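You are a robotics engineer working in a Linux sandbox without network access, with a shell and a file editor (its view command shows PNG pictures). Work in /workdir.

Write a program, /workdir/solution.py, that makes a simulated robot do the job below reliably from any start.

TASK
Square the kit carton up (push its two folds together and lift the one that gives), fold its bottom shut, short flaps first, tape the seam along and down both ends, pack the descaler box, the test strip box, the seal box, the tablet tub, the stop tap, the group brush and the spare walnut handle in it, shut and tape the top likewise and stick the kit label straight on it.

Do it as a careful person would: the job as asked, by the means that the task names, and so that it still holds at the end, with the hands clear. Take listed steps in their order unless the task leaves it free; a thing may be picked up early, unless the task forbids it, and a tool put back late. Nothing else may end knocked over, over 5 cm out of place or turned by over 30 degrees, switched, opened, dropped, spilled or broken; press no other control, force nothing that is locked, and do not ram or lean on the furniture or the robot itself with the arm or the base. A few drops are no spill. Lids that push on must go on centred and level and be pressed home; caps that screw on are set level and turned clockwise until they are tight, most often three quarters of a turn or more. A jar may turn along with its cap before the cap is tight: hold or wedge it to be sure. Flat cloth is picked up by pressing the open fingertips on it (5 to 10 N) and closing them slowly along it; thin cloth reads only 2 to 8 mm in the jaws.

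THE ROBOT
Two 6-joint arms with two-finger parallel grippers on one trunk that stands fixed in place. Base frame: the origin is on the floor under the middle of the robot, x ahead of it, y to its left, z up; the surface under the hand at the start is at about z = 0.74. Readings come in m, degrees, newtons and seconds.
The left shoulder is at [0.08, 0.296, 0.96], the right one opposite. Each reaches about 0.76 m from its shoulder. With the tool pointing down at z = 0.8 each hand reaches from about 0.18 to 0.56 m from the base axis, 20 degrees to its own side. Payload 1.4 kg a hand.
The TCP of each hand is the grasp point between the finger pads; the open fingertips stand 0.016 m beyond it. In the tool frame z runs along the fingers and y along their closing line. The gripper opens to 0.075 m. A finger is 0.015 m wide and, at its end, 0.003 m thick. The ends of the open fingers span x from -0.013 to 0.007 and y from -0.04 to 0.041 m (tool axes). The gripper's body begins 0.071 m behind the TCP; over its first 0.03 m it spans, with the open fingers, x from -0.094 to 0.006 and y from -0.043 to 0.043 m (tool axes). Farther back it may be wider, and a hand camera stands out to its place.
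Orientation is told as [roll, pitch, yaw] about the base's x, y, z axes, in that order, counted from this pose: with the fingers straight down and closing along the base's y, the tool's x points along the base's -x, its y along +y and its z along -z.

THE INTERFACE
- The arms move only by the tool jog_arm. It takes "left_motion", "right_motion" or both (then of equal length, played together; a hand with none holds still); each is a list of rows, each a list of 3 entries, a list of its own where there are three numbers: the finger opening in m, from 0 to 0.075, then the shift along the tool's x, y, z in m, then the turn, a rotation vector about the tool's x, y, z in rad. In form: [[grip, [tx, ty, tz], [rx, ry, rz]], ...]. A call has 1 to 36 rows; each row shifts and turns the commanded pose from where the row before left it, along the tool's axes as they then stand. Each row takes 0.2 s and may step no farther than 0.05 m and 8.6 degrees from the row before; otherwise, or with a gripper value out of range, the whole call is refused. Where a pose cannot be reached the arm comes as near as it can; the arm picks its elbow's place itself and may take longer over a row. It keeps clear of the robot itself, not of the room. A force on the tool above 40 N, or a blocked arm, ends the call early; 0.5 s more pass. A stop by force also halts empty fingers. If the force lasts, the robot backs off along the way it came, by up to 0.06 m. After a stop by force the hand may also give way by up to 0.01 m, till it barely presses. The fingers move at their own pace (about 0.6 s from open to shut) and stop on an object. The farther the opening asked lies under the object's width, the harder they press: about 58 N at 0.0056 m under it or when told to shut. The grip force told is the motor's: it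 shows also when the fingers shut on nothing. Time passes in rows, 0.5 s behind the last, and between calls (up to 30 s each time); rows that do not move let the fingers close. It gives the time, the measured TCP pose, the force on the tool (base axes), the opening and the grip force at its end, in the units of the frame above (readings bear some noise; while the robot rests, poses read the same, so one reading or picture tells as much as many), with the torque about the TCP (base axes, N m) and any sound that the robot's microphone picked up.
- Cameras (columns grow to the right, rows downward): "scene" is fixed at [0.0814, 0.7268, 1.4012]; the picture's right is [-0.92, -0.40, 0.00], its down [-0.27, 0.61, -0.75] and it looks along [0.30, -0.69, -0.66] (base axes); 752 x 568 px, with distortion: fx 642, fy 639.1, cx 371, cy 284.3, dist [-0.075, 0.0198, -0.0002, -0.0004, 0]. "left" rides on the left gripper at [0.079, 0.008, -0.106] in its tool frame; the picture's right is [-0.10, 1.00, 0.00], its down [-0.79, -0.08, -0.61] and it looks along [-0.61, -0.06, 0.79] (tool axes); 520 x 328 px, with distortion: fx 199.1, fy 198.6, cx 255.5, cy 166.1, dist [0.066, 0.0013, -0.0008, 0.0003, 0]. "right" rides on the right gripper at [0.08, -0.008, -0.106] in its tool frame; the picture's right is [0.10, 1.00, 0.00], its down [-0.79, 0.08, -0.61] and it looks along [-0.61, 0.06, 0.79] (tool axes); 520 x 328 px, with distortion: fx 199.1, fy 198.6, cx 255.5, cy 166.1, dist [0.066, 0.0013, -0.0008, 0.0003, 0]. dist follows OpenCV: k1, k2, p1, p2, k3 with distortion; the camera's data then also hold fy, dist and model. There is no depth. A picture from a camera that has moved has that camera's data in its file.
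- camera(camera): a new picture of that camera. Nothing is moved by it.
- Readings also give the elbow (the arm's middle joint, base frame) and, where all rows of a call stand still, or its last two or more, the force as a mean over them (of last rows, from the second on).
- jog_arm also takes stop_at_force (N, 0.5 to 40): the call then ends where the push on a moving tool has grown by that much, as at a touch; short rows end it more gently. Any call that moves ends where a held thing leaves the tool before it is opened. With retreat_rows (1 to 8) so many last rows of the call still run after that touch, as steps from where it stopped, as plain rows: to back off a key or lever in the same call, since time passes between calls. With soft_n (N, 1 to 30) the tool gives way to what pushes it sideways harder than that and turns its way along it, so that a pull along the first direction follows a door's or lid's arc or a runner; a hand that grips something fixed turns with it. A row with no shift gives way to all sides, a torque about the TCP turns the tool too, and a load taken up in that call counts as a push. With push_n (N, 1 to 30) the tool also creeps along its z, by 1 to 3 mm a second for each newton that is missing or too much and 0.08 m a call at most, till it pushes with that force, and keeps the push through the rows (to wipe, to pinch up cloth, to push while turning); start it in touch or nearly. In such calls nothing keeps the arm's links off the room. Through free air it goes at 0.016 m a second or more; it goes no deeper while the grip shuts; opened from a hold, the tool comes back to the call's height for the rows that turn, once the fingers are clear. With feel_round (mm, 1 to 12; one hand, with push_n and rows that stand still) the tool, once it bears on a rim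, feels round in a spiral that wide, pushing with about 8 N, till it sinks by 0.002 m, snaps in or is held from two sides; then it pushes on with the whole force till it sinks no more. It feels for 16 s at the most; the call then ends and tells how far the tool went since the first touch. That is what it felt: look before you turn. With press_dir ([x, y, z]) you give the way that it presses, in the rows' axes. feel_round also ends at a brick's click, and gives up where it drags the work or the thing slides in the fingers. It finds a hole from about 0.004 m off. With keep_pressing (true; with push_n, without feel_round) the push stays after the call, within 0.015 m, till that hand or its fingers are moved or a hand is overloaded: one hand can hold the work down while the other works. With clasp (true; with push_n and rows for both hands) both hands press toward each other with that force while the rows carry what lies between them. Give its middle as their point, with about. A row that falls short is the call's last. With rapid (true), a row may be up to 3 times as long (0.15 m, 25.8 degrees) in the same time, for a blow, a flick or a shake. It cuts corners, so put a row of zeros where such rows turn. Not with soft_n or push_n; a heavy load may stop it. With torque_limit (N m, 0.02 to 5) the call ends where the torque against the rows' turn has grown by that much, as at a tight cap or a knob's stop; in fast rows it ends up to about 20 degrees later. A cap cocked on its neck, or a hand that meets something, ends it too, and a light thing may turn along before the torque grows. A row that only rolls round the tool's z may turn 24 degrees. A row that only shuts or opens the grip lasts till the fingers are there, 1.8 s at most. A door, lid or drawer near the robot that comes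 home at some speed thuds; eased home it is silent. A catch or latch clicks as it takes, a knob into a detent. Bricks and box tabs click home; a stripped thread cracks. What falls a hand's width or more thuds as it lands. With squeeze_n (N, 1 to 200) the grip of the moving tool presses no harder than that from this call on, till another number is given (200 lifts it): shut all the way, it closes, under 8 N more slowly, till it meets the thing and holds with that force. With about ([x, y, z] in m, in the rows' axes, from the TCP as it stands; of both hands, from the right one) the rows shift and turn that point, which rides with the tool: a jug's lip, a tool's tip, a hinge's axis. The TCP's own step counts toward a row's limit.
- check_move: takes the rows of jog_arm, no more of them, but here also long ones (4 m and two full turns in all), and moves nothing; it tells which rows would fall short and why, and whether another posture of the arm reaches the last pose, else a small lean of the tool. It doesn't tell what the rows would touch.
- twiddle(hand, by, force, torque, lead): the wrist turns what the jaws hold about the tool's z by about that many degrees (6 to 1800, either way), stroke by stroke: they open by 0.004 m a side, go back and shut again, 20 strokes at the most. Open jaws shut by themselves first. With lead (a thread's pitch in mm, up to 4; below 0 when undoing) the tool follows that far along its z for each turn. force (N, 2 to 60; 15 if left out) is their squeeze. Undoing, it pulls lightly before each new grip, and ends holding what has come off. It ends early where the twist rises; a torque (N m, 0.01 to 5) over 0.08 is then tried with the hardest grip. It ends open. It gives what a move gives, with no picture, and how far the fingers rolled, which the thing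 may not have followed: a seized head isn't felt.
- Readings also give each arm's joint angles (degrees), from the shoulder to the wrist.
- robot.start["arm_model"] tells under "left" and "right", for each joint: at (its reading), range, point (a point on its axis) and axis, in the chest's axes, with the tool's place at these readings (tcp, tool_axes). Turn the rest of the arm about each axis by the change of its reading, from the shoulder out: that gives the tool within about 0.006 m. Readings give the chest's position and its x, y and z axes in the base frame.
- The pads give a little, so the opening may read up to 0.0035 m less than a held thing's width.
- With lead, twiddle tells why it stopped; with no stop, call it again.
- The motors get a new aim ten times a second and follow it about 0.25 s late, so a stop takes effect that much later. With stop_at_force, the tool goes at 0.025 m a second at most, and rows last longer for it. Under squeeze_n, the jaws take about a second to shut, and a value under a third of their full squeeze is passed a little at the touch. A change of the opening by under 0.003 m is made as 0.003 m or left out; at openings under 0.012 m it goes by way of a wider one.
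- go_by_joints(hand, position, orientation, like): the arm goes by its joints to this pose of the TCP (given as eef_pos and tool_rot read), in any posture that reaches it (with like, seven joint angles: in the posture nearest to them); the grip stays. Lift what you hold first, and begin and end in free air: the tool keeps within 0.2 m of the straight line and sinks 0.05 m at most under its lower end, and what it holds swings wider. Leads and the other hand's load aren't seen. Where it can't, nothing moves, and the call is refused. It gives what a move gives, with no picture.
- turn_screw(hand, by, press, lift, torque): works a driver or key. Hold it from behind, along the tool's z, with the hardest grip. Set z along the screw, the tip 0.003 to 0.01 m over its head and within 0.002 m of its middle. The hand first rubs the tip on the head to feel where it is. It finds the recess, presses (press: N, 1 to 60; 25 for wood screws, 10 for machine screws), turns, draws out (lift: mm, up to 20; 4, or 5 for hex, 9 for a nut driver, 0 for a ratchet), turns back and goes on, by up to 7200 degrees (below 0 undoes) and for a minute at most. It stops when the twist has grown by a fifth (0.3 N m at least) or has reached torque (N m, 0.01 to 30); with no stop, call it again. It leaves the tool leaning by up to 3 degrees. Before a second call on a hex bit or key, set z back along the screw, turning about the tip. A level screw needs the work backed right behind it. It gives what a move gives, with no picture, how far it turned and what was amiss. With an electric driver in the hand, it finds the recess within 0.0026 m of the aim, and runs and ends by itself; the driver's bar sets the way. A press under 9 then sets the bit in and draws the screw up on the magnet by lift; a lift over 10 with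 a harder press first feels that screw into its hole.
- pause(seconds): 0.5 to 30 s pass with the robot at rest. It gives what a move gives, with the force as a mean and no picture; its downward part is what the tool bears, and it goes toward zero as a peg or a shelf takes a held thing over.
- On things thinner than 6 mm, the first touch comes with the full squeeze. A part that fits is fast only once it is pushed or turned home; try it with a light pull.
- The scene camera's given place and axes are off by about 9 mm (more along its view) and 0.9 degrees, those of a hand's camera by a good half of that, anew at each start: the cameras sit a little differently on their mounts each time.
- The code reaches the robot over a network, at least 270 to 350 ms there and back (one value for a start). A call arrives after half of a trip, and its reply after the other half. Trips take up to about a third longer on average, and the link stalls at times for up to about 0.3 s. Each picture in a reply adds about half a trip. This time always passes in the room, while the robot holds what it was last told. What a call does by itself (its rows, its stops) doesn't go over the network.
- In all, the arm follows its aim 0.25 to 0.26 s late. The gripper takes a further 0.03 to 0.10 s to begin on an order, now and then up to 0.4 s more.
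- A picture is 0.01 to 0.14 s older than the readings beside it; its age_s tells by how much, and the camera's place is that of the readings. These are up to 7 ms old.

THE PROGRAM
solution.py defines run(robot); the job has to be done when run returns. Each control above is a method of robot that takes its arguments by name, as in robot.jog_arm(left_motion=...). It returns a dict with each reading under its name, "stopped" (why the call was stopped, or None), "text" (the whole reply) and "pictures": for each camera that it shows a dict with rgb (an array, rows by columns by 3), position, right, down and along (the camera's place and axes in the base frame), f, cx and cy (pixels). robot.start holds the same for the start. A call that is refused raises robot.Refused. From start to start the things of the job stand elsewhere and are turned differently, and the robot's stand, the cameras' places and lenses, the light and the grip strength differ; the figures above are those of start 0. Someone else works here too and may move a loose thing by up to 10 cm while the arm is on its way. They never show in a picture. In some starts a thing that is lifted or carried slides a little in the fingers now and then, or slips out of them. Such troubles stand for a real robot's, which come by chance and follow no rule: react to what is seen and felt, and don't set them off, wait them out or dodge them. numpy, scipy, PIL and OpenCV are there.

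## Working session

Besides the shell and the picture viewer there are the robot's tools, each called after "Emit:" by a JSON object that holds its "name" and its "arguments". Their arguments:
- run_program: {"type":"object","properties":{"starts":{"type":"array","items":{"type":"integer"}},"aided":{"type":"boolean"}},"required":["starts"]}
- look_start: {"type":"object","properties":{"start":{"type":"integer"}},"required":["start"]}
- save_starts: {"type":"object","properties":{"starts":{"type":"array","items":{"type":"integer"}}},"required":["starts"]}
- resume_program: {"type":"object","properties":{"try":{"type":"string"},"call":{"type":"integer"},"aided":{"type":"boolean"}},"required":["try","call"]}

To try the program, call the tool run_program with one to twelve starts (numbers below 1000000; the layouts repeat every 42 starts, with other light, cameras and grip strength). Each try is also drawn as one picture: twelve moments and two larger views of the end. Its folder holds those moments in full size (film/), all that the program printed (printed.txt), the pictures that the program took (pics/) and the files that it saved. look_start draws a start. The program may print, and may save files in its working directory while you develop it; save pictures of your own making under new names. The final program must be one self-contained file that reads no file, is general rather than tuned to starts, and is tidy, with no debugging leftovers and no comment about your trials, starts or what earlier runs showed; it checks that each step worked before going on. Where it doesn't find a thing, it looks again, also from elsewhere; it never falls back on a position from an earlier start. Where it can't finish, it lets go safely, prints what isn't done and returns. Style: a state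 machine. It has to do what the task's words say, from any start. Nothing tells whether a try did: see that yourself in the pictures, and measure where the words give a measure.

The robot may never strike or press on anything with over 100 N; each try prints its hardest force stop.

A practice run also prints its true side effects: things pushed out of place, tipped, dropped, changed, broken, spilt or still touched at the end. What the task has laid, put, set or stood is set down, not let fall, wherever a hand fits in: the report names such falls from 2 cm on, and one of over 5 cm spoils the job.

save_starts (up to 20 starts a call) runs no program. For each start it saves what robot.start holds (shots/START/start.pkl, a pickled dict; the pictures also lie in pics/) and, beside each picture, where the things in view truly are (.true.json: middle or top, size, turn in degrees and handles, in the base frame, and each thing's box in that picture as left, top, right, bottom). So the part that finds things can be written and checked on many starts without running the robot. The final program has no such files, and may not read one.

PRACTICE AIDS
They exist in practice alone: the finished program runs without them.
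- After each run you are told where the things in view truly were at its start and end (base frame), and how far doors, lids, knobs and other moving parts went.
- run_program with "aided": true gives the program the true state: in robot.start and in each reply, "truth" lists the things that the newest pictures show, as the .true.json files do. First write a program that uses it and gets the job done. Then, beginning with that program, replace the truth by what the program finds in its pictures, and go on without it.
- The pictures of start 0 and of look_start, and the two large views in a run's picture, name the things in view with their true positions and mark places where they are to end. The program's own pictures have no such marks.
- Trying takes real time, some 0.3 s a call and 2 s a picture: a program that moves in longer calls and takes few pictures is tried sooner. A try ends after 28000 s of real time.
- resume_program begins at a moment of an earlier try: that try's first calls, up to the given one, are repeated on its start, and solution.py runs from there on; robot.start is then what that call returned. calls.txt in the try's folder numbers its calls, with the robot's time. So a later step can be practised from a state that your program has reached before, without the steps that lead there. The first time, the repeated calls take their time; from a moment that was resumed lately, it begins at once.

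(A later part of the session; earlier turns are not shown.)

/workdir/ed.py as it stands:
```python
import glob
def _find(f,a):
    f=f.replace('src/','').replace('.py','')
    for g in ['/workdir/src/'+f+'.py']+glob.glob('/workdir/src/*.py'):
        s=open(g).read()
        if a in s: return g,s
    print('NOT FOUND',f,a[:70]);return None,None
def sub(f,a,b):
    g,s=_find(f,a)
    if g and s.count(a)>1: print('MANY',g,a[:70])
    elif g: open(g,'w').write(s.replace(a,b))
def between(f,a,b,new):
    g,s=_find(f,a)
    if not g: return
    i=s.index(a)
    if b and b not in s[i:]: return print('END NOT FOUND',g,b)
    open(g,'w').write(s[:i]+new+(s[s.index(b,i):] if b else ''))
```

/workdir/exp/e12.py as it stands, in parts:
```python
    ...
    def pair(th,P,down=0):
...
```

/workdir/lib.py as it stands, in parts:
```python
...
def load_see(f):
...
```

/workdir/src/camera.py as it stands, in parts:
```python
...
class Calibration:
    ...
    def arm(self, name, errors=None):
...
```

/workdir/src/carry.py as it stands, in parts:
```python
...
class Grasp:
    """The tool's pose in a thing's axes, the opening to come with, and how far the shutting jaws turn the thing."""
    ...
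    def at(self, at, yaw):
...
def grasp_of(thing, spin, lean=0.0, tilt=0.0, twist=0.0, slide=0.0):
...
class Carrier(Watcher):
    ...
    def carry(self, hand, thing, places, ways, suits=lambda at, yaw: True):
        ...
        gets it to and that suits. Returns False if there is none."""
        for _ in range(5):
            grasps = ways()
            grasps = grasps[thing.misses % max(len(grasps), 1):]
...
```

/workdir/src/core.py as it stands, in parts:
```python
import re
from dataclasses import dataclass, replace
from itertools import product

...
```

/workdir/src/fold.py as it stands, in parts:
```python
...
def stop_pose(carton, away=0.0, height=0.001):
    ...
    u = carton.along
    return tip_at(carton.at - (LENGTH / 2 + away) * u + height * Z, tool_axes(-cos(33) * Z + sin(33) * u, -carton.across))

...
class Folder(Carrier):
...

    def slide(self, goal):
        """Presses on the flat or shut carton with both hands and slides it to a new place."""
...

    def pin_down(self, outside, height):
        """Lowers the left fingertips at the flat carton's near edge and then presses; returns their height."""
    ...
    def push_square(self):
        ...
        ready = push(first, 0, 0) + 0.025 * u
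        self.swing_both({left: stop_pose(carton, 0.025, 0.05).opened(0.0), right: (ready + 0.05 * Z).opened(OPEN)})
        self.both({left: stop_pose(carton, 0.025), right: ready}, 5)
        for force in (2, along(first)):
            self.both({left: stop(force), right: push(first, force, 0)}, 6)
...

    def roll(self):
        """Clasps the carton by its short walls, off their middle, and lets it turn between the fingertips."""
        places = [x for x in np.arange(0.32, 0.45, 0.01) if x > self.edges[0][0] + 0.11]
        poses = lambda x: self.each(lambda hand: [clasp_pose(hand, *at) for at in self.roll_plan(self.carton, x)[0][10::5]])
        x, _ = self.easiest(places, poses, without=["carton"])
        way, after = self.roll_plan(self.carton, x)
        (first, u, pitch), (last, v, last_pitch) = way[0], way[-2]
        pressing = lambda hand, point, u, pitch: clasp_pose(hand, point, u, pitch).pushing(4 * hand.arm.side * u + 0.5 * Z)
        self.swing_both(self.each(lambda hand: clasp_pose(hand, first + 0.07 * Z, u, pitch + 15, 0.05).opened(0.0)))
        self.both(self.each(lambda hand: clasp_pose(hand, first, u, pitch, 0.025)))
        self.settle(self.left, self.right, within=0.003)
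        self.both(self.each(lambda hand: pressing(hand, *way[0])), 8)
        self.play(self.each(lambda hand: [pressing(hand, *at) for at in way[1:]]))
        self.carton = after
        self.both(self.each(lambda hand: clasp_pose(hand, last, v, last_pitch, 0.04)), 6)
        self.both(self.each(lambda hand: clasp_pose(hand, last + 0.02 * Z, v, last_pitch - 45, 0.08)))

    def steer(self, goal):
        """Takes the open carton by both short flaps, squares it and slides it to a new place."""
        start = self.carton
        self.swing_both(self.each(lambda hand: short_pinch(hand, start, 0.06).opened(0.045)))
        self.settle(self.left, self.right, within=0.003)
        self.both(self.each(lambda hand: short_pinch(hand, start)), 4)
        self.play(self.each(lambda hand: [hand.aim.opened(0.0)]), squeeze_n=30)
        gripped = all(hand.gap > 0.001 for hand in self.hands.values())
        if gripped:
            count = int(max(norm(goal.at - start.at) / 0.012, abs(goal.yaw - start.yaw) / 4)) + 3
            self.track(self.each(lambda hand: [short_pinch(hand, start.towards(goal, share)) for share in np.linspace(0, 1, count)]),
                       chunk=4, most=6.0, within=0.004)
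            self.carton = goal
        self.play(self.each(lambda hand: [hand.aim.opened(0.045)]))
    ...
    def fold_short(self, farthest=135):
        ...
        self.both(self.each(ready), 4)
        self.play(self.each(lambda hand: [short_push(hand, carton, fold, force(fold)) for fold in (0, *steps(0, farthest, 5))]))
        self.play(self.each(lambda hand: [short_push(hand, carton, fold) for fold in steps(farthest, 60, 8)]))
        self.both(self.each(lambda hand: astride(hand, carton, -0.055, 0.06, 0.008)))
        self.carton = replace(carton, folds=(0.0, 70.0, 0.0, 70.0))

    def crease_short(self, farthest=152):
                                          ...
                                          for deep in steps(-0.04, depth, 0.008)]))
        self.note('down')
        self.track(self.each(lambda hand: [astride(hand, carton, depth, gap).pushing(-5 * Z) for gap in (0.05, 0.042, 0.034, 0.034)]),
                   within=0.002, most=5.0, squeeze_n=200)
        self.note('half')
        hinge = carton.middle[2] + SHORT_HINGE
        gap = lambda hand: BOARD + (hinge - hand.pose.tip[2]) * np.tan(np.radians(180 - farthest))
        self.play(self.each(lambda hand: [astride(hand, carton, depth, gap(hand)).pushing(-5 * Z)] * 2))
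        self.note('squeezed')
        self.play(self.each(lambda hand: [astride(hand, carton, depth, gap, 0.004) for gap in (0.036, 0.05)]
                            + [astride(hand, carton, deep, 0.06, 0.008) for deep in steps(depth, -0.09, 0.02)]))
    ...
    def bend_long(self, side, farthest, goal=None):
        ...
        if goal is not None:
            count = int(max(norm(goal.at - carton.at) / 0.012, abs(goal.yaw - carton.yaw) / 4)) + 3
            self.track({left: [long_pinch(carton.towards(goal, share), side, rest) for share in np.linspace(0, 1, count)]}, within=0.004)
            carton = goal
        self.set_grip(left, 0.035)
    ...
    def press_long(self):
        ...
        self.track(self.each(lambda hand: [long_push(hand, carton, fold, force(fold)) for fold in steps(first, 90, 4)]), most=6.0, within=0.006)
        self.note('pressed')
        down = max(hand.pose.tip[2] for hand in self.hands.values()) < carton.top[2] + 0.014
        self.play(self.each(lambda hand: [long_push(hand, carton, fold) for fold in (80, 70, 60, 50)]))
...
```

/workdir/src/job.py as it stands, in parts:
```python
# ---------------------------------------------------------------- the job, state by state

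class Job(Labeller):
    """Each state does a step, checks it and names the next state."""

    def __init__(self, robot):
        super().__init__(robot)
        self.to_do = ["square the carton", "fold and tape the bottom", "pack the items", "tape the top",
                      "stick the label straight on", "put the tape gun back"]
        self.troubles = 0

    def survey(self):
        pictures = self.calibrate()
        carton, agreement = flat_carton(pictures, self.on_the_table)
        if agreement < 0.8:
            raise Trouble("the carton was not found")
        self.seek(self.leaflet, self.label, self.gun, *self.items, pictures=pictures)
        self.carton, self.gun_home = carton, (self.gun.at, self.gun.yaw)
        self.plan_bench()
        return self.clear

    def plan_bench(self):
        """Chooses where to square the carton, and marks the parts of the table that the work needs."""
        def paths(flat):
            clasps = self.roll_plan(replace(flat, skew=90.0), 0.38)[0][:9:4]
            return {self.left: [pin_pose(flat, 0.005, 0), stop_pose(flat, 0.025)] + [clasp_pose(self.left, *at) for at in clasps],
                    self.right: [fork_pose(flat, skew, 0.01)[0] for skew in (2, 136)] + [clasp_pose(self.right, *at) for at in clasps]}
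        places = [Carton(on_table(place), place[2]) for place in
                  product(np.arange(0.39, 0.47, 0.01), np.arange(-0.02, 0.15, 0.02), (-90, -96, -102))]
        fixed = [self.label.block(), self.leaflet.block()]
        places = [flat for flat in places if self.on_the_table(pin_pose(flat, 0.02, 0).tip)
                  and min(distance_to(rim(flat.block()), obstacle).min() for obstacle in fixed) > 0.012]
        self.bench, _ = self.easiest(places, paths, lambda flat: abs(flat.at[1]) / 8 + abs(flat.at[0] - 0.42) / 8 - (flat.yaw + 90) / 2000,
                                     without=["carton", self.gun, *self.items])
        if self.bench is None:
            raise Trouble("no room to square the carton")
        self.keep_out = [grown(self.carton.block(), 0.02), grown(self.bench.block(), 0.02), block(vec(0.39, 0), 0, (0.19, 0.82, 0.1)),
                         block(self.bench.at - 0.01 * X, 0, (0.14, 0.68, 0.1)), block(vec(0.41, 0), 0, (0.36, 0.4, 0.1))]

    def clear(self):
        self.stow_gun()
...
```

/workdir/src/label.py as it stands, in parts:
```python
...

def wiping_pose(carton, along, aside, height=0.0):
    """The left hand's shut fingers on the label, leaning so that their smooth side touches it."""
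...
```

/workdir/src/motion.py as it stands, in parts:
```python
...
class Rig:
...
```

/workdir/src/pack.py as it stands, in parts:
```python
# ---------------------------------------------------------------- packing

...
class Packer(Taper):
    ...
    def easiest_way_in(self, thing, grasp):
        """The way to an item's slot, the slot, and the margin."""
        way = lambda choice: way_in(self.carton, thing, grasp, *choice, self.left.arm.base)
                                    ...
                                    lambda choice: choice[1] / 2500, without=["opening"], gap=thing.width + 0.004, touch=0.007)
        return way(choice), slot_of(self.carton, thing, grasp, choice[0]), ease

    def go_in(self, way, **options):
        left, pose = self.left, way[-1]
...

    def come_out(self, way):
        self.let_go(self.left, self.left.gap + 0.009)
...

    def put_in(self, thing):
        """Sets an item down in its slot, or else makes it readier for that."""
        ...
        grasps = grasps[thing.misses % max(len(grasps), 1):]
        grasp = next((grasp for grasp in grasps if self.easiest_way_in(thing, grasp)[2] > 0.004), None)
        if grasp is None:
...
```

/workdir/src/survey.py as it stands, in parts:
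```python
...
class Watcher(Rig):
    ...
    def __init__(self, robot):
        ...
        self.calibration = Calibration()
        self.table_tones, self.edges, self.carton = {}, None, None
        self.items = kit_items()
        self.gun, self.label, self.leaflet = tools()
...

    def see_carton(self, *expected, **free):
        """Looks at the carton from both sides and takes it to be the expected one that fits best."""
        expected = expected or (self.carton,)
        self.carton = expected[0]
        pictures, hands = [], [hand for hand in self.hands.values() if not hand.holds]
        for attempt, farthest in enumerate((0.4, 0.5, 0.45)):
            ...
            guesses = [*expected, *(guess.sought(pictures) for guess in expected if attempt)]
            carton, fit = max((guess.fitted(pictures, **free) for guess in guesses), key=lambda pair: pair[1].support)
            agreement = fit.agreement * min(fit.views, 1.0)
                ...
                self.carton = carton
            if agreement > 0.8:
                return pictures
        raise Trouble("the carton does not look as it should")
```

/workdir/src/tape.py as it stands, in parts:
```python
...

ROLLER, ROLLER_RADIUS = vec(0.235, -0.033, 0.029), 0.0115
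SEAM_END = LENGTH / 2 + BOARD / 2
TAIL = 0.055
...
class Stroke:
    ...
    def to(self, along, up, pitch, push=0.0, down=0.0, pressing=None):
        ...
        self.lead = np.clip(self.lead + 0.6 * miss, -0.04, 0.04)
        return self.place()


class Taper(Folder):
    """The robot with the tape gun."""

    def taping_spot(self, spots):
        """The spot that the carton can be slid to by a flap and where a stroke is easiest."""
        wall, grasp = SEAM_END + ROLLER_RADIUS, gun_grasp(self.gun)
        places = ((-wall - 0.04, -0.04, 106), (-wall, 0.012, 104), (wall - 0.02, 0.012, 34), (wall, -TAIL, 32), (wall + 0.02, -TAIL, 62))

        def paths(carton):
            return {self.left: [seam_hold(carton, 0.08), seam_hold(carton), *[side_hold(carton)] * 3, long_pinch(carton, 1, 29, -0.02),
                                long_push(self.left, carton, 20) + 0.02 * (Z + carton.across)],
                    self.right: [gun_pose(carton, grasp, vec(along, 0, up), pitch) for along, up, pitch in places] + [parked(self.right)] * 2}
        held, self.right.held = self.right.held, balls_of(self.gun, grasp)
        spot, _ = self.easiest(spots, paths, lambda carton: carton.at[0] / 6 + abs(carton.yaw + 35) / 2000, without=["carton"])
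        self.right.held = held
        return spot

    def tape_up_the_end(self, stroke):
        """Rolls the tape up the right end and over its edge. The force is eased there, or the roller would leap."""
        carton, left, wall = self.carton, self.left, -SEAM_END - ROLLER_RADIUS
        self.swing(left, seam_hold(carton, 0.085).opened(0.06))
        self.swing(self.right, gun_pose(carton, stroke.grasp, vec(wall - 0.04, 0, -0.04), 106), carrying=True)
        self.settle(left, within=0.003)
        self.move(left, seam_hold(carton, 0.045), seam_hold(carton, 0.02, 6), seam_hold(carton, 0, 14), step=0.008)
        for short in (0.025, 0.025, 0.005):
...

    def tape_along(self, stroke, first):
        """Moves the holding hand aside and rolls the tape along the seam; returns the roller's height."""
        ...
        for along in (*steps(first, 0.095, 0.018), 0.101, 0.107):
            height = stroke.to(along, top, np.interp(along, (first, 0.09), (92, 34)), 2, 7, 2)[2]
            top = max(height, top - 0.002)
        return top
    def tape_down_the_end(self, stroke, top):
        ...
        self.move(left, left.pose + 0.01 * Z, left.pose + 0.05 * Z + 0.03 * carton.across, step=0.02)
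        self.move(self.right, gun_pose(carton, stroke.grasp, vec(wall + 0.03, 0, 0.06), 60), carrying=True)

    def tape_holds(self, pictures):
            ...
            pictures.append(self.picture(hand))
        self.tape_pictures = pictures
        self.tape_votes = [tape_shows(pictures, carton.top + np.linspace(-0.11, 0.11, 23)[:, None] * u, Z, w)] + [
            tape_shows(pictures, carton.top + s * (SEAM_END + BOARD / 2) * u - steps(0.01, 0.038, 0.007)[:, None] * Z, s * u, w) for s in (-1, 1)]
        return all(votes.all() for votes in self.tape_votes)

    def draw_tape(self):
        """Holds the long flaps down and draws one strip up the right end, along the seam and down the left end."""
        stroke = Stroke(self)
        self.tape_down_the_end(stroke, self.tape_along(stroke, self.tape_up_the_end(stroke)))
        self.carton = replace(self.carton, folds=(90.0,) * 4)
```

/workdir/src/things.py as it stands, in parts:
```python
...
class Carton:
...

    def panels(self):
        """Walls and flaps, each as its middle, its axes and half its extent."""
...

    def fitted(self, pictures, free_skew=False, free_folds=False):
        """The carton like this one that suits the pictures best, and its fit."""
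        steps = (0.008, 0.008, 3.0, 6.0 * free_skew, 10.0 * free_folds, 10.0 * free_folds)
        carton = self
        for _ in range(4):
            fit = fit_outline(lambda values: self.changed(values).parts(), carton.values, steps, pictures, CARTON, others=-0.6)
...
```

```bash
cd /workdir && python3 - <<'E'
from ed import *
between('fold','''    def slide(self, goal):''','''    def pin_down(''','''    def slide(self, *goals):
        """Presses on the flat or shut carton with both hands and slides it to these places in turn."""
        start = self.carton
        if start.skew > 45:
            height, ys = start.block()[2][2], (-0.065, -0.04, 0.04, 0.065) if start.standing else (-0.03, 0.03)
            spots = [(vec(-x, y, height), vec(x, -y, height)) for x in (0.095, 0.07) for y in ys]
        else:
            spots = [(vec(a, y, 0.009), vec(a + 0.24, y, 0.01)) for a in (-0.09, -0.03, 0.02) for y in (0.0, -0.08, 0.04)]

        def paths(spot, cartons):
            return {hand: [press_pose(hand, carton.at + turn(Z, carton.yaw) @ point) for carton in cartons]
                    for hand, point in zip(self.hands.values(), spot)}
        spot, _ = self.easiest(spots, lambda spot: paths(spot, (start, start.towards(goals[0], 0.5), *goals)), without=["carton"])
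        way = paths(spot, start.way_to(*goals))
        self.swing_both(self.each(lambda hand: (way[hand][0] + 0.035 * Z).opened(0.0)))
        self.settle(self.left, self.right, within=0.003)
        force = (-8.0 if start.shut else -5.0) * Z
        self.both(self.each(lambda hand: way[hand][0].pushing(force)), 6)
        felt = self.each(lambda hand: np.clip((hand.pose.p - hand.aim.p) @ Z, -0.005, 0.003) * Z)
        self.track(self.each(lambda hand: [pose.pushing(force) + felt[hand] for pose in way[hand]]), chunk=5, most=0.9 * norm(force), within=0.004)
        self.both(self.each(lambda hand: way[hand][-1] + 0.04 * Z), 4)
        self.carton = goals[-1]

''')
sub('things','''    def panels(self):''','''    def way_to(self, *goals):
        """This carton on its way to these places in turn, in small steps."""
        way = [self]
        for goal in goals:
            count = int(max(norm(goal.at - way[-1].at) / 0.012, abs(goal.yaw - way[-1].yaw) / 4)) + 1
            way += [way[-1].towards(goal, share) for share in np.arange(1, count + 1) / count]
        return way

    def panels(self):''')
sub('fold','''            count = int(max(norm(goal.at - start.at) / 0.012, abs(goal.yaw - start.yaw) / 4)) + 3
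            self.track(self.each(lambda hand: [short_pinch(hand, start.towards(goal, share)) for share in np.linspace(0, 1, count)]),
                       chunk=4, most=6.0, within=0.004)
''','''            self.track(self.each(lambda hand: [short_pinch(hand, carton) for carton in start.way_to(goal, goal)]), chunk=4, most=6.0, within=0.004)
''')
sub('fold','''            count = int(max(norm(goal.at - carton.at) / 0.012, abs(goal.yaw - carton.yaw) / 4)) + 3
            self.track({left: [long_pinch(carton.towards(goal, share), side, rest) for share in np.linspace(0, 1, count)]}, within=0.004)
''','''            self.track({left: [long_pinch(moved, side, rest) for moved in carton.way_to(goal, goal)]}, within=0.004)
''')
sub('fold','tool_axes(-cos(33) * Z + sin(33) * u, -carton.across))','tool_axes(-cos(37) * Z + sin(37) * u, -carton.across))')
sub('fold','''        self.swing_both({left: stop_pose(carton, 0.025, 0.05).opened(0.0), right: (ready + 0.05 * Z).opened(OPEN)})
        self.both({left: stop_pose(carton, 0.025), right: ready}, 5)
''','''        self.swing_both({left: stop_pose(carton, 0.018, 0.05).opened(0.0), right: (ready + 0.05 * Z).opened(OPEN)})
        self.settle(left, right, within=0.003)
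        self.both({left: stop_pose(carton, 0.018, 0.003), right: ready}, 5)
''')
between('fold','''    def roll(self):''','''    def steer(''','''    def roll(self):
        """Clasps the carton by its short walls, off their middle, and lets it turn between the fingertips."""
        def leaving(hand, way):
            point, u, pitch = way[-2]
            return [clasp_pose(hand, point + 0.003 * Z, u, pitch - 5, 0.018), clasp_pose(hand, point + 0.03 * Z, u, pitch - 45, 0.06)]

        def poses(x):
            way = self.roll_plan(self.carton, x)[0]
            return self.each(lambda hand: [clasp_pose(hand, *at) for at in way[10::5]] + leaving(hand, way))
        places = [x for x in np.arange(0.32, 0.45, 0.01) if x > self.edges[0][0] + 0.11]
        x, _ = self.easiest(places, poses, lambda x: abs(x - 0.37) / 50, without=["carton"])
        way, after = self.roll_plan(self.carton, x)
        first, u, pitch = way[0]
        pressing = lambda hand, point, u, pitch: clasp_pose(hand, point, u, pitch).pushing(4 * hand.arm.side * u + 0.5 * Z)
        self.swing_both(self.each(lambda hand: clasp_pose(hand, first + 0.07 * Z, u, pitch + 15, 0.04).opened(0.0)))
        self.both(self.each(lambda hand: clasp_pose(hand, first, u, pitch, 0.025)))
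        self.settle(self.left, self.right, within=0.003)
        self.both(self.each(lambda hand: pressing(hand, *way[0])), 8)
        self.carton, self.or_else = after, [self.carton]
        self.play(self.each(lambda hand: [pressing(hand, *at) for at in way[1:]]))
        self.both(self.each(lambda hand: leaving(hand, way)[0]), 4)
        self.both(self.each(lambda hand: leaving(hand, way)[1]))

''')
sub('survey','''        self.table_tones, self.edges, self.carton = {}, None, None
''','''        self.table_tones, self.edges = {}, None
        self.carton, self.or_else = None, []
''')
sub('survey','''    def see_carton(self, *expected, **free):
        """Looks at the carton from both sides and takes it to be the expected one that fits best."""
        expected = expected or (self.carton,)
        self.carton = expected[0]
''','''    def see_carton(self, **free):
        """Looks at the carton from both sides: it is as expected, or else like the other guess that fits best."""
        expected = [self.carton, *self.or_else]
''')
sub('survey','''            if agreement > 0.8:
                return pictures''','''            if agreement > 0.8:
                self.or_else = []
                return pictures''')
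# ---- tape
sub('tape','''ROLLER, ROLLER_RADIUS = vec(0.235, -0.033, 0.029), 0.0115
''','''ROLLER, ROLLER_RADIUS = vec(0.235, -0.033, 0.023), 0.0115      # in the gun's axes, as it sags in the jaws
''')
between('tape','''    def taping_spot(''','''    def tape_up_the_end(''','''    def taping_spot(self, spots):
        """The spot that the carton can be slid to by a flap and where a stroke is easiest. Pressing the flaps turns it a little."""
        wall, grasp = SEAM_END + ROLLER_RADIUS, gun_grasp(self.gun)
        places = ((-wall - 0.04, -TAIL, 106), (-wall, 0.012, 104), (wall - 0.02, 0.012, 34), (wall, -TAIL, 32), (wall + 0.04, -TAIL, 62))

        def paths(spot):
            carton = spot.moved(*spot.at[:2], spot.yaw + 5)
            return {self.left: [seam_hold(carton, 0.08), seam_hold(carton), *[side_hold(carton)] * 3, long_pinch(spot, 1, 29, -0.02),
                                long_push(self.left, spot, 20) + 0.02 * (Z + spot.across)],
                    self.right: [gun_pose(carton, grasp, vec(along, 0, up), pitch) for along, up, pitch in places] + [parked(self.right)] * 2}
        held, self.right.held = self.right.held, balls_of(self.gun, grasp)
        try:
            return self.easiest(spots, paths, lambda spot: norm(spot.at - on_table((0.425, 0.01))) / 5 + abs(spot.yaw + 46) / 700,
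                                without=["carton"], touch=0.02)[0]
        finally:
            self.right.held = held

''')
sub('tape','''        self.swing(left, seam_hold(carton, 0.085).opened(0.06))
        self.swing(self.right, gun_pose(carton, stroke.grasp, vec(wall - 0.04, 0, -0.04), 106), carrying=True)
''','''        self.swing(self.right, gun_pose(carton, stroke.grasp, vec(wall - 0.04, 0, -0.04), 106), carrying=True)
        self.swing(left, seam_hold(carton, 0.085).opened(0.06))
''')
between('tape','''        for _ in range(5):
            if abs(stroke.to(wall + 0.02''','''    def tape_along(''','''        for along in (0.016, *[0.026] * 5):
            if stroke.to(wall + along, 0.008, 102, 1, 1, 2)[0] > wall + 0.023:
                break
        for along, down in ((0.026, 4), (0.026, 8), (0.032, 9), (0.042, 10)):
            stroke.on_top(wall + along, 0.008, 106 - 280 * along, 2, down)
        return wall + along

''')
sub('tape','''            height = stroke.to(along, top, np.interp(along, (first, 0.09), (92, 34)), 2, 7, 2)[2]
''','''            height = stroke.on_top(along, top, np.interp(along, (first, 0.09), (92, 34)), 2, 7)
''')
sub('tape','''        return self.place()


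class Taper''','''        return self.place()

    def on_top(self, along, up, pitch, push, down):
        """One step on the carton's top; returns the roller's height."""
        height = self.to(along, up, pitch, push, down, pressing=2)[2]
        if height < -0.012:
            raise Trouble("the roller has slipped off the top")
        return height


class Taper''')
sub('tape','''        self.move(self.right, gun_pose(carton, stroke.grasp, vec(wall + 0.03, 0, 0.06), 60), carrying=True)
''','')
sub('tape','''        self.tape_pictures = pictures
        self.tape_votes = [tape_shows(pictures, carton.top + np.linspace(-0.11, 0.11, 23)[:, None] * u, Z, w)] + [
            tape_shows(pictures, carton.top + s * (SEAM_END + BOARD / 2) * u - steps(0.01, 0.038, 0.007)[:, None] * Z, s * u, w) for s in (-1, 1)]
        return all(votes.all() for votes in self.tape_votes)
''','''        seam = tape_shows(pictures, carton.top + np.linspace(-0.11, 0.11, 23)[:, None] * u, Z, w)
        ends = [tape_shows(pictures, carton.top + s * (SEAM_END + BOARD / 2) * u - steps(0.01, 0.038, 0.007)[:, None] * Z, s * u, w)
                for s in (-1, 1)]
        return seam.all() and np.all(ends)
''')
sub('tape','''        stroke = Stroke(self)
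        self.tape_down_the_end(stroke, self.tape_along(stroke, self.tape_up_the_end(stroke)))
        self.carton = replace(self.carton, folds=(90.0,) * 4)
''','''        stroke, self.or_else = Stroke(self), [replace(self.carton, folds=(90.0,) * 4)]
        self.tape_down_the_end(stroke, self.tape_along(stroke, self.tape_up_the_end(stroke)))
        self.carton, self.or_else = self.or_else[0], [self.carton]
''')
# ---- pack
between('pack','''    def come_out(self, way):''','''    def put_in(''','')
sub('pack','''        """The way to an item's slot, the slot, and the margin."""''','''        """The way to an item's slot, and its margin."""''')
sub('pack','return way(choice), slot_of(self.carton, thing, grasp, choice[0]), ease','return way(choice), ease')
between('pack','''    def go_in(self''','''    def put_in(''','''    def lower_in(self, way):
        """Takes the held item in along this way, lets go of it and comes back out."""
        left, pose = self.left, way[-1]
        self.swing(left, way[0], carrying=True)
        self.settle(left, within=0.003, carrying=True)
        self.move(left, *way[1:-1], step=0.02, carrying=True)
        self.settle(left, carrying=True)
        self.move(left, pose + 0.012 * Z, step=0.012, carrying=True)
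        self.move(left, pose, step=0.004)
        self.let_go(left, left.gap + 0.009)
        self.move(left, way[-2], step=0.015)
        self.move(left, way[1], way[0])

''')
between('pack','''        grasp = next((grasp for grasp in grasps if self.easiest''','''# ------''' if False else '','''        ways = ((grasp, *self.easiest_way_in(thing, grasp)) for grasp in grasps)
        grasp, way = next(((grasp, way) for grasp, way, ease in ways if ease > 0.004), (None, None))
        if grasp is None:
            self.move_one([thing], [grown(self.carton.block(), 0.06)], UPRIGHT[:1])
        elif self.take_up(left, thing, grasp):
            self.lower_in(way)


''')
E
tail -32 src/pack.py
```

```text
        """The way to an item's slot, and its margin."""
        way = lambda choice: way_in(self.carton, thing, grasp, *choice, self.left.arm.base)
        choice, ease = self.easiest(list(product((0, 180), range(0, 28, 3))), lambda choice: {self.left: way(choice)},
                                    lambda choice: choice[1] / 2500, without=["opening"], gap=thing.width + 0.004, touch=0.007)
        return way(choice), ease

    def lower_in(self, way):
        """Takes the held item in along this way, lets go of it and comes back out."""
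        left, pose = self.left, way[-1]
        self.swing(left, way[0], carrying=True)
        self.settle(left, within=0.003, carrying=True)
        self.move(left, *way[1:-1], step=0.02, carrying=True)
        self.settle(left, carrying=True)
        self.move(left, pose + 0.012 * Z, step=0.012, carrying=True)
        self.move(left, pose, step=0.004)
        self.let_go(left, left.gap + 0.009)
        self.move(left, way[-2], step=0.015)
        self.move(left, way[1], way[0])

    def put_in(self, thing):
        """Sets an item down in its slot, or else makes it readier for that."""
        left = self.left
        grasps = [grasp for grasp in self.grasps(left, thing, thing.at, thing.yaw, leans=UPRIGHT) if not grasp.twist]
        grasps = grasps[thing.misses % max(len(grasps), 1):]
        ways = ((grasp, *self.easiest_way_in(thing, grasp)) for grasp in grasps)
        grasp, way = next(((grasp, way) for grasp, way, ease in ways if ease > 0.004), (None, None))
        if grasp is None:
            self.move_one([thing], [grown(self.carton.block(), 0.06)], UPRIGHT[:1])
        elif self.take_up(left, thing, grasp):
            self.lower_in(way)
```

```bash
cd /workdir && python3 - <<'E'
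from ed import *
between('things','''    def fitted(self, pictures''','''        carton = self
''','''    def fitted(self, pictures):
        """The carton like this one that suits the pictures best, and its fit."""
        tube, springing = self.folds[1] == 0 and not self.shut, self.folds[1] == 90 and self.folds[0] < 90
        steps = (0.008, 0.008, 3.0, 6.0 * tube, 10.0 * springing, 10.0 * springing)
''')
sub('survey','def see_carton(self, **free):','def see_carton(self):')
sub('survey','guess.fitted(pictures, **free)','guess.fitted(pictures)')
E
cat > tmp/hy.py <<'E'
exec(open('/workdir/lib.py').read())
for s,ns in ((0,(461,713)),(1,(406,655,668)),(3,(360,692,705)),(9,(315,559))):
  fs=sorted(glob.glob(f'runs/083_start{s}/see_*.pkl'),key=lambda f:int(f.split('_')[-1][:-4]))
  for f in fs:
    d=load_see(f);c=d['got']
    if not((c.shut and c.folds[1]==0) or (c.standing and c.folds[0]==90 and not c.shut)): continue
    H={'up':Carton(c.at,c.yaw,90.,True,(90.,)*4),'ly':Carton(c.at,c.yaw,90.,shut=True),'open':Carton(c.at,c.yaw,90.,True,shut=True)}
    R={k:h.fitted(d['pics'])[1] for k,h in H.items()};m=max(r.support for r in R.values())
    print(s,f[-7:-4],'up' if not c.shut else 'open' if c.standing else 'ly',' '.join(f'{k} {r.support/m:.3f}/{r.agreement:.2f}' for k,r in R.items()))
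E
time python3 tmp/hy.py
```

```text
0 680 up up 1.000/0.92 ly 0.985/0.91 open 0.998/0.92
0 700 up up 1.000/0.94 ly 0.984/0.92 open 0.998/0.94
0 713 ly up 0.979/0.95 ly 1.000/0.96 open 0.977/0.95
0 730 ly up 0.995/0.92 ly 1.000/0.94 open 0.993/0.93
0 749 open up 0.999/0.91 ly 0.974/0.87 open 1.000/0.92
0 904 open up 1.000/0.92 ly 0.964/0.87 open 1.000/0.93
1 607 up up 1.000/0.94 ly 0.971/0.90 open 1.000/0.94
1 628 up up 1.000/0.94 ly 0.974/0.90 open 0.998/0.94
1 641 up up 1.000/0.94 ly 0.988/0.93 open 0.999/0.95
1 655 ly up 0.986/0.93 ly 1.000/0.95 open 0.986/0.93
1 668 open up 0.998/0.93 ly 0.870/0.70 open 1.000/0.93
1 838 open up 0.995/0.91 ly 0.972/0.87 open 1.000/0.92
3 561 up up 1.000/0.93 ly 0.966/0.90 open 0.998/0.93
3 659 up up 1.000/0.93 ly 0.966/0.90 open 0.999/0.93
3 679 up up 1.000/0.93 ly 0.998/0.93 open 1.000/0.93
3 692 ly up 0.986/0.91 ly 1.000/0.95 open 0.986/0.92
3 705 open up 0.999/0.92 ly 0.988/0.91 open 1.000/0.92
3 917 open up 1.000/0.90 ly 0.975/0.88 open 1.000/0.90
9 520 up up 1.000/0.92 ly 0.976/0.90 open 0.999/0.92
9 546 up up 1.000/0.94 ly 0.996/0.94 open 0.999/0.94
9 559 ly up 0.993/0.94 ly 1.000/0.96 open 0.992/0.94
9 575 ly up 0.990/0.91 ly 1.000/0.90 open 0.987/0.89
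9 592 open up 0.998/0.88 ly 0.983/0.86 open 1.000/0.88
9 766 open up 1.000/0.90 ly 0.985/0.89 open 0.998/0.90
real	0m7.078s
user	0m6.657s
sys	0m0.603s
```

```bash
cd /workdir && python3 - <<'E'
from ed import *
sub('survey','''            carton, fit = max((guess.fitted(pictures) for guess in guesses), key=lambda pair: pair[1].support)
''','''            fits = [guess.fitted(pictures) for guess in guesses]
            carton, fit = max(fits, key=lambda pair: pair[1].support * (1.012 if pair is fits[0] else 1.0))
''')
between('label','''def wiping_pose(''','','''def wiping_pose(carton, point):
    """The left hand's shut fingers on the label, leaning so that their smooth side touches it."""
    return tip_at(point, tool_axes(carton.along - Z, -carton.across))


def steadying_pose(carton):
    """The right hand's shut fingers on the top's far right corner."""
    u, w = carton.along, carton.across
    return tip_at(carton.top + 0.1 * u + 0.055 * w, tool_axes(-Z - 0.55 * u + 0.3 * w, -w))


class Labeller(Packer):
    """The robot as it sticks the label on."""

    def peel_label(self):
        """Pinches the end that stands out from the feeder and lifts the label off; returns False if it has been moved."""
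        right, label, way = self.right, self.label, heading(self.label.yaw + 90)
        tip = label.at + FEEDER_HEIGHT * Z + (PINCH - LABEL_LENGTH / 2) * way
        lifted = tip + 0.03 * way + 0.085 * Z
        pitch, _ = self.easiest(range(20, 46, 5), lambda pitch: {right: [label_pinch(at, way, pitch) for at in (tip - 0.04 * way, lifted)]},
                                lambda pitch: pitch / 2500, without=[label], gap=0.03)
        pinch = label_pinch(tip, way, pitch)
        self.swing(right, (pinch - 0.045 * way + 0.05 * Z).opened(0.03))
        self.pause(0.5)
        if not replace(label).confirm([self.picture(right), self.picture()]):
            return False
        self.move(right, pinch - 0.035 * way)
        self.settle(right)
        self.move(right, pinch, step=0.01)
        self.settle(right)
        self.set_grip(right, 0.0, squeeze_n=200)
        right.holds = label, None
        self.move(right, label_pinch(lifted, way, pitch), step=0.005)
        self.move(right, right.aim + 0.04 * Z - 0.08 * way, step=0.015)
        return True

    def lay_label(self):
        """Lowers the label's free end on the carton, holds it down with the left hand and lets go of the other end."""
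        carton, left, right = self.carton, self.left, self.right
        press = wiping_pose(carton, label_place(carton) - 0.035 * carton.along)
        self.swing(right, laying_pose(carton, 0.13))
        self.move(right, laying_pose(carton, 0.085))
        self.settle(right)
        self.play({right: [laying_pose(carton, height) for height in steps(0.085, 0.012, 0.005)]})
        self.swing(left, (press + 0.04 * Z).opened(0.0))
        self.settle(left, within=0.003)
        self.move(left, press, press.pushing(-6 * Z), step=0.01)
        self.set_grip(right, 0.012)
        right.holds = None
        self.move(right, right.aim + 0.035 * carton.along, step=0.004)
        self.move(right, right.aim + 0.04 * carton.along + 0.05 * Z)
        self.move(left, press + 0.03 * Z)

    def wipe_label(self, middle):
        """Holds the carton still and rubs the label down, lane by lane from its middle outward."""
        carton, left, right = self.carton, self.left, self.right
        hold, half = steadying_pose(carton), (LABEL_LENGTH / 2 - 0.003) * carton.along
        self.swing_both({right: (hold + 0.03 * Z).opened(0.0), left: wiping_pose(carton, middle + half + 0.03 * Z).opened(0.0)})
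        self.settle(left, right, within=0.003)
        self.move(right, hold, hold.pushing(-7 * Z), hold.pushing(-14 * Z), step=0.01)
        for aside in (0.0, 0.014, -0.014, 0.028, -0.028):
            first, last = (wiping_pose(carton, middle + end + aside * carton.across) for end in (half, -half))
            self.move(left, first + 0.02 * Z, first, first.pushing(-4 * Z), last.pushing(-4 * Z), last + 0.02 * Z, step=0.012)
        self.move(right, hold, hold + 0.04 * Z, step=0.02)

    def label_on_top(self, pictures):
        """The label's middle and its angle to the carton's sides, if the pictures show it on the carton."""
        carton = self.carton
        raised = (carton.top[2] - TABLE - FEEDER_HEIGHT) * Z
        fit = fit_outline(lambda values: [part + raised for part in self.label.placed(values)],
                          (*label_place(carton)[:2], carton.yaw + 90), (0.008, 0.008, 4.0), pictures, ["white"], -0.8)
        if fit.agreement * min(fit.views, 1) < 0.4:
            return None
        return vec(*fit.values[:2], carton.top[2]), wrap(fit.values[2] - carton.yaw, 90)


''')
open('src/job.py','w').write('''# ---------------------------------------------------------------- the job, state by state

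def rim(obstacle):
    """Points round a block's foot."""
    middle, axes, half = obstacle
    line = np.linspace(-1, 1, 30)
    return middle + np.array([point for k in line for point in ((k, -1, 0), (k, 1, 0), (-1, k, 0), (1, k, 0))]) * half @ axes.T


def gap_between(obstacle, things):
    return min(distance_to(rim(obstacle), thing.block()).min() for thing in things)


class Job(Labeller):
    """Each state does a step, checks it and names the next state."""

    MOST_VISITS = {"pack": 30, "recover": 10, "place_flat": 12, "turn_over": 9, "take_gun": 10}
    AFTER_TROUBLE = {"loosen": "place_flat", "square": "place_flat", "stand_up": "place_flat",
                     "tape_seam": "check_tape", "lay_gun": "check_tape", "stick_label": "take_label"}

    def __init__(self, robot):
        super().__init__(robot)
        self.to_do = ["square the carton", "fold and tape the bottom", "pack the items", "fold and tape the top",
                      "stick the label straight on", "put the tape gun back"]
        self.visits = Counter()
        self.bench = self.keep_out = self.gun_home = self.interrupted = None

    def work(self, state):
        """Runs the states to their end; returns False if one of them has been tried too often."""
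        self.visits.clear()
        while state is not None:
            name = state.__name__
            self.visits[name] += 1
            if self.visits[name] > self.MOST_VISITS.get(name, 6):
                return False
            state = self.step(state)
        return True

    def step(self, state):
        try:
            return state()
        except (Trouble, self.robot.Refused) as trouble:
            print(f"Trouble in {state.__name__}: {trouble}")
            if state != self.recover:
                self.interrupted = state.__name__
            return self.recover

    def done(self, part):
        if part in self.to_do:
            self.to_do.remove(part)
            self.visits.clear()

    # ------------------------------------------------ getting ready

    def survey(self):
        pictures = self.calibrate()
        carton, fit = flat_carton(pictures, self.on_the_table)
        if fit.agreement < 0.8:
            raise Trouble("the carton was not found")
        self.seek(self.leaflet, self.label, self.gun, *self.items, pictures=pictures)
        self.carton = carton
        self.plan_bench()
        return self.clear

    def plan_bench(self):
        """Chooses where to square the carton, and marks the parts of the table that the work needs."""
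        def paths(flat):
            clasps = self.roll_plan(replace(flat, skew=90.0), 0.38)[0][:9:4]
            return {self.left: [pin_pose(flat, 0.03, 0.02), stop_pose(flat, 0.018)] + [clasp_pose(self.left, *at) for at in clasps],
                    self.right: [fork_pose(flat, skew, 0.01)[0] for skew in (2, 136)] + [clasp_pose(self.right, *at) for at in clasps]}
        places = [Carton(on_table(place), place[2]) for place in
                  product(np.arange(0.39, 0.48, 0.01), np.arange(-0.02, 0.15, 0.02), (-90, -96, -102))]
        places = [flat for flat in places if self.on_the_table(pin_pose(flat, 0.02, 0).tip)
                  and gap_between(flat.block(), (self.label, self.leaflet)) > 0.012]
        self.bench, _ = self.easiest(places, paths, lambda flat: abs(flat.at[1]) / 8 + abs(flat.at[0] - 0.43) / 8 - (flat.yaw + 90) / 2000,
                                     without=["carton", self.gun, *self.items])
        self.keep_out = [grown(flat.block(), 0.02) for flat in (self.carton, self.detour(), self.bench)]
        self.keep_out += [block(self.bench.at - 0.015 * X, 0, (0.14, 0.84, 0.1)), block(vec(0.39, 0), 0, (0.19, 0.82, 0.1)),
                          block(vec(0.41, 0), 0, (0.36, 0.4, 0.1))]

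    def detour(self):
        """A place short of the bench by way of which the flat carton gets past the label's feeder."""
        def squeeze(via):
            gaps = [gap_between(flat.block(), (self.label, self.leaflet)) for flat in self.carton.way_to(via, self.bench)]
            return np.maximum(0.015 - vec(*gaps), 0).sum() + norm(via.at - self.bench.at) / 50
        return min((replace(self.bench, at=self.bench.at - back * X) for back in np.arange(0, 0.13, 0.03)), key=squeeze)

    def clear(self):
        if self.gun_home is None:
            self.stow_gun()
        self.put_aside(self.keep_out)
        return self.place_flat

    def gun_rests(self):
        """Places out of the way where the tape gun lies ready to be taken up for use."""
        gun, best = self.gun, self.right.arm.base + 0.42 * heading(-45)
        places = sorted(self.free_places(gun, np.arange(0.24, 0.47, 0.02), np.arange(-0.68, -0.45, 0.02), range(20, 71, 10), self.keep_out),
                        key=lambda place: norm((place[0] - best)[:2]) + abs(place[1] - 40) / 300)
        return [place for place in places if self.grasp_ease(self.right, gun, gun_grasp(gun), *place) > 0.02]

    def plain_gun_grasps(self):
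        """Grasps with the camera behind the gun. Those that lean over its roll hold the handle higher up."""
        gun = self.gun
        grasps = [grasp_of(gun, 180, lean, slide=-0.015 - 0.008 * (lean > 0)) for lean in (-15, -5, -25, 8, 13, 18)]
        grasps = [Grasp(grasp.pose + 0.011 * (grasp.pose.R[0, 2] < 0) * Z, 0.06) for grasp in grasps]
        return [grasp for grasp in grasps if self.grasp_ease(self.right, gun, grasp, gun.at, gun.yaw) > 0.005]

    def stow_gun(self):
        if not self.carry(self.right, self.gun, self.gun_rests(), self.plain_gun_grasps):
            raise Trouble("no place for the tape gun")
        self.gun_home = self.gun_home or self.right.taken_from

    # ------------------------------------------------ squaring the carton

    def place_flat(self):
        self.see_carton()
        carton, bench = self.carton, self.bench
        if carton.standing:
            return self.fold_short_flaps
        if carton.skew > 15:
            return self.stand_up if carton.skew > 75 else self.square
        if norm(carton.at - bench.at) < 0.017 and abs(carton.yaw - bench.yaw) < 5:
            return self.loosen
        self.slide(self.detour(), bench)
        return self.place_flat

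    def loosen(self):
        if not self.break_open():
            return self.place_flat
        self.carton = replace(self.carton, skew=10.0)
        self.see_carton()
        return self.square

    def square(self):
        self.or_else = [replace(self.carton, skew=skew) for skew in (8.0, 50.0, 92.0)]
        self.push_square()
        self.carton = self.or_else.pop()
        return self.place_flat

    def stand_up(self):
        self.done("square the carton")
        self.roll()
        return self.place_flat

    # ------------------------------------------------ shutting the end that is up

    def spots(self, yaws):
        """The carton, standing square, at free places in the middle of the table."""
        places = product(np.arange(0.36, 0.5, 0.01), np.arange(-0.04, 0.05, 0.02), yaws)
        return [replace(self.carton.moved(x, y, yaw), skew=90.0) for x, y, yaw in places if x > self.edges[0][0] + 0.105
                and gap_between(block(vec(x, y), yaw, (0.25, 0.18, 0)), self.standing_about()) > 0.015]

    def fold_short_flaps(self):
        def paths(carton):
            return self.each(lambda hand: [short_pinch(hand, carton, 0.04)] + [short_push(hand, carton, fold) for fold in (0, 90, 135)]
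                             + [astride(hand, carton, depth, 0.06) for depth in (-0.08, 0.0)])
        self.steer(self.easiest(self.spots(range(-75, -49, 5)), paths, lambda spot: -(spot.yaw + 50) / 1000, without=["carton"])[0])
        self.see_carton()
        self.fold_short()
        return self.crease_short_flaps

    def crease_short_flaps(self):
        self.carton = replace(self.carton, skew=90.0)
        self.see_carton()
        self.crease_short()
        return self.bend_long_flaps

    def bend_long_flaps(self):
        """Bends the far long flap, then the near one. One that springs right back has met a short flap."""
        def pinches(carton):
            return {self.left: [long_pinch(carton, side, fold, depth) for side in (1, -1) for fold, depth in ((0, -0.03), (50, 0.03), (27, -0.035))]}
        self.see_carton()
        spots = self.spots(range(-58, -29, 4))
        if self.carton.folds[2] < 15:
            self.bend_long(-1, 48, self.easiest(spots, pinches, lambda spot: norm(spot.at - self.carton.at) / 10, without=["carton"])[0])
            self.see_carton()
        if self.carton.folds[2] < 15:
            return self.crease_short_flaps
        self.bend_long(1, 52, self.taping_spot(spots))
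        return self.press_long_flaps

    def press_long_flaps(self):
        self.see_carton()
        if not self.press_long():
            return self.press_long_flaps
        self.see_carton()
        return self.take_gun

    def take_gun(self):
        gun = self.gun
        if self.grasp_ease(self.right, gun, gun_grasp(gun), gun.at, gun.yaw) < 0.008:
            self.stow_gun()
        return self.tape_seam if self.take_up(self.right, gun, gun_grasp(gun)) else self.take_gun

    def tape_seam(self):
        self.right.taken_from = self.gun_rests()[0]
        self.draw_tape()
        return self.lay_gun

    def lay_gun(self):
        self.park(self.left)
        self.set_down(self.right, *self.right.taken_from)
        return self.check_tape

    def check_tape(self):
        pictures = self.see_carton()
        carton = self.carton
        self.carton = replace(carton, folds=(90.0,) * 4)
        if min(carton.folds) > 70 and self.tape_holds(pictures):
            self.done("fold and tape the top" if carton.shut else "fold and tape the bottom")
            return self.face_carton if carton.shut else self.turn_over
        self.carton = carton
        spot = self.taping_spot(self.spots(range(-58, -29, 4)))
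        if norm(carton.at - spot.at) < 0.03 and abs(carton.yaw - spot.yaw - 5) < 8:
            return self.take_gun
        if min(carton.folds) <= 70:
            return self.bend_long_flaps
        self.slide(spot.moved(*spot.at[:2], spot.yaw + 5))
        self.see_carton()
        return self.take_gun

    # ------------------------------------------------ packing

    def turn_over(self):
        """Rolls the carton twice, so that it stands on its taped bottom."""
        def paths(carton):
            return self.each(lambda hand: [clasp_pose(hand, *at) for at in self.roll_plan(carton, 0.38)[0][:13:4]])
        carton = self.carton
        if carton.standing and carton.shut:
            return self.pack
        if self.ease(paths(carton), ["carton"]) < 0.005 or abs(carton.yaw + 90) > 15:
            self.slide(self.easiest(self.spots([-90]), paths, lambda spot: norm(spot.at - carton.at) / 10, without=["carton"])[0])
        else:
            self.roll()
        self.see_carton()
        return self.turn_over

    def pack(self):
        thing = next((thing for name in SLOTS for thing in self.standing_about() if thing.name == name), None)
        if thing is None:
            self.done("pack the items")
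            self.see_carton()
            return self.fold_short_flaps
        self.put_in(thing)
        return self.pack

    # ------------------------------------------------ the label

    def face_carton(self):
        """Turns the shut carton so that the right hand can lay the label along it."""
        def paths(carton):
            ends = [wiping_pose(carton, label_place(carton) + along * carton.along) for along in (-0.055, -0.055, 0.055)]
            return {self.left: ends, self.right: [laying_pose(carton, 0.01), laying_pose(carton, 0.12), steadying_pose(carton)]}
        spot, ease = self.easiest(self.spots([-95]), paths, lambda spot: norm(spot.at - self.carton.at) / 10, without=["carton"])
        if self.ease(paths(self.carton), ["carton"]) > min(0.015, ease - 0.008):
            return self.take_label
        self.slide(spot)
        self.see_carton()
        return self.face_carton

    def take_label(self):
        if self.right.holds:
            return self.stick_label
        self.park(self.left)
        self.look_for(self.right, self.label)
        return self.stick_label if self.peel_label() else self.take_label

    def stick_label(self):
        self.lay_label()
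        return self.rub_label

    def rub_label(self):
        found = self.label_on_top(self.see_carton())
        if found is None:
            return self.take_label
        self.wipe_label(found[0])
        found = self.label_on_top(self.see_carton())
        if found is not None and abs(found[1]) < 6:
            self.done("stick the label straight on")
        return self.return_gun

    # ------------------------------------------------ ending and mending

    def return_gun(self):
        gun = self.gun
        if self.gun_home is not None and (norm(gun.at - self.gun_home[0]) > 0.025 or abs(wrap(gun.yaw - self.gun_home[1])) > 15):
            at, yaw = self.gun_home
            places = [(at + vec(x, y, 0), yaw) for x, y in ((0, 0), (0, -0.015), (0.015, 0), (-0.015, 0), (0, 0.015))]
            if not self.carry(self.right, gun, places, self.plain_gun_grasps):
                raise Trouble("no way to put the tape gun back")
            self.look_for(self.right, gun)
            return self.return_gun
        self.done("put the tape gun back")
        return self.withdraw

    def withdraw(self):
        self.park(self.left, self.right)
        return None

    def free_hands(self):
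        """Backs the hands off from what they touch, sets down what they carry and finds what they have lost."""
        lost = []
        for hand in self.hands.values():
            hand.restart()
            if hand.holds and hand.holds[0] is not self.label and not hand.holds[0].fills(hand.gap):
                lost.append(hand.holds[0])
                hand.holds, hand.held, hand.load = None, NO_BALLS, (0.0, np.zeros(3))
            if not hand.holds:
                self.set_grip(hand, min(hand.gap + 0.02, OPEN))
            if self.room(hand, hand.q)[0] < 0.02:
                self.move(hand, hand.aim.ahead(-0.03) + 0.03 * Z, step=0.01)
        for hand in self.hands.values():
            if hand.holds and hand.holds[0] is not self.label:
                self.make_way(hand)
                self.set_down(hand, *hand.taken_from)
        self.seek(*lost)

    def recover(self):
        """After a step has gone wrong, sees how things stand and takes the work up again."""
        self.free_hands()
        if self.carton is not None:
            self.see_carton()
        return getattr(self, self.AFTER_TROUBLE.get(self.interrupted, self.interrupted))

    def give_up(self):
        self.free_hands()
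        return self.return_gun


def run(robot):
    job = Job(robot)
    if not job.work(job.survey):
        job.work(job.give_up)
    if job.to_do:
        print("Not done: " + ", ".join(job.to_do))
''')
sub('core','import re\n','import re\nfrom collections import Counter\n')
sub('fold',"        self.note('down')\n",'')
sub('fold',"        self.note('half')\n",'')
sub('fold',"        self.note('squeezed')\n",'')
sub('fold',"        self.note('pressed')\n",'')
sub('fold','''        self.play(self.each(lambda hand: [short_push(hand, carton, fold, force(fold)) for fold in (0, *steps(0, farthest, 5))]))
''','''        self.play(self.each(lambda hand: [short_push(hand, carton, fold, force(fold)) for fold in (0, *steps(0, farthest, 5))]))
        self.carton = replace(carton, folds=(0.0, 70.0, 0.0, 70.0))
''')
sub('fold','''astride(hand, carton, -0.055, 0.06, 0.008)))
        self.carton = replace(carton, folds=(0.0, 70.0, 0.0, 70.0))
''','''astride(hand, carton, -0.055, 0.06, 0.008)))
''')
sub('job','''        self.steer(self.easiest(self.spots(range(-75, -49, 5)), paths, lambda spot: -(spot.yaw + 50) / 1000, without=["carton"])[0])
        self.see_carton()
        self.fold_short()
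''','''        if self.carton.folds[1] == 0:
            self.steer(self.easiest(self.spots(range(-75, -49, 5)), paths, lambda spot: -(spot.yaw + 50) / 1000, without=["carton"])[0])
            self.see_carton()
            self.fold_short()
''')
E
grep -n "def towards" -A2 src/things.py
```

```text
314:    def towards(self, other, share):
315-        return self.changed(self.values + share * (other.values - self.values))
316-
```

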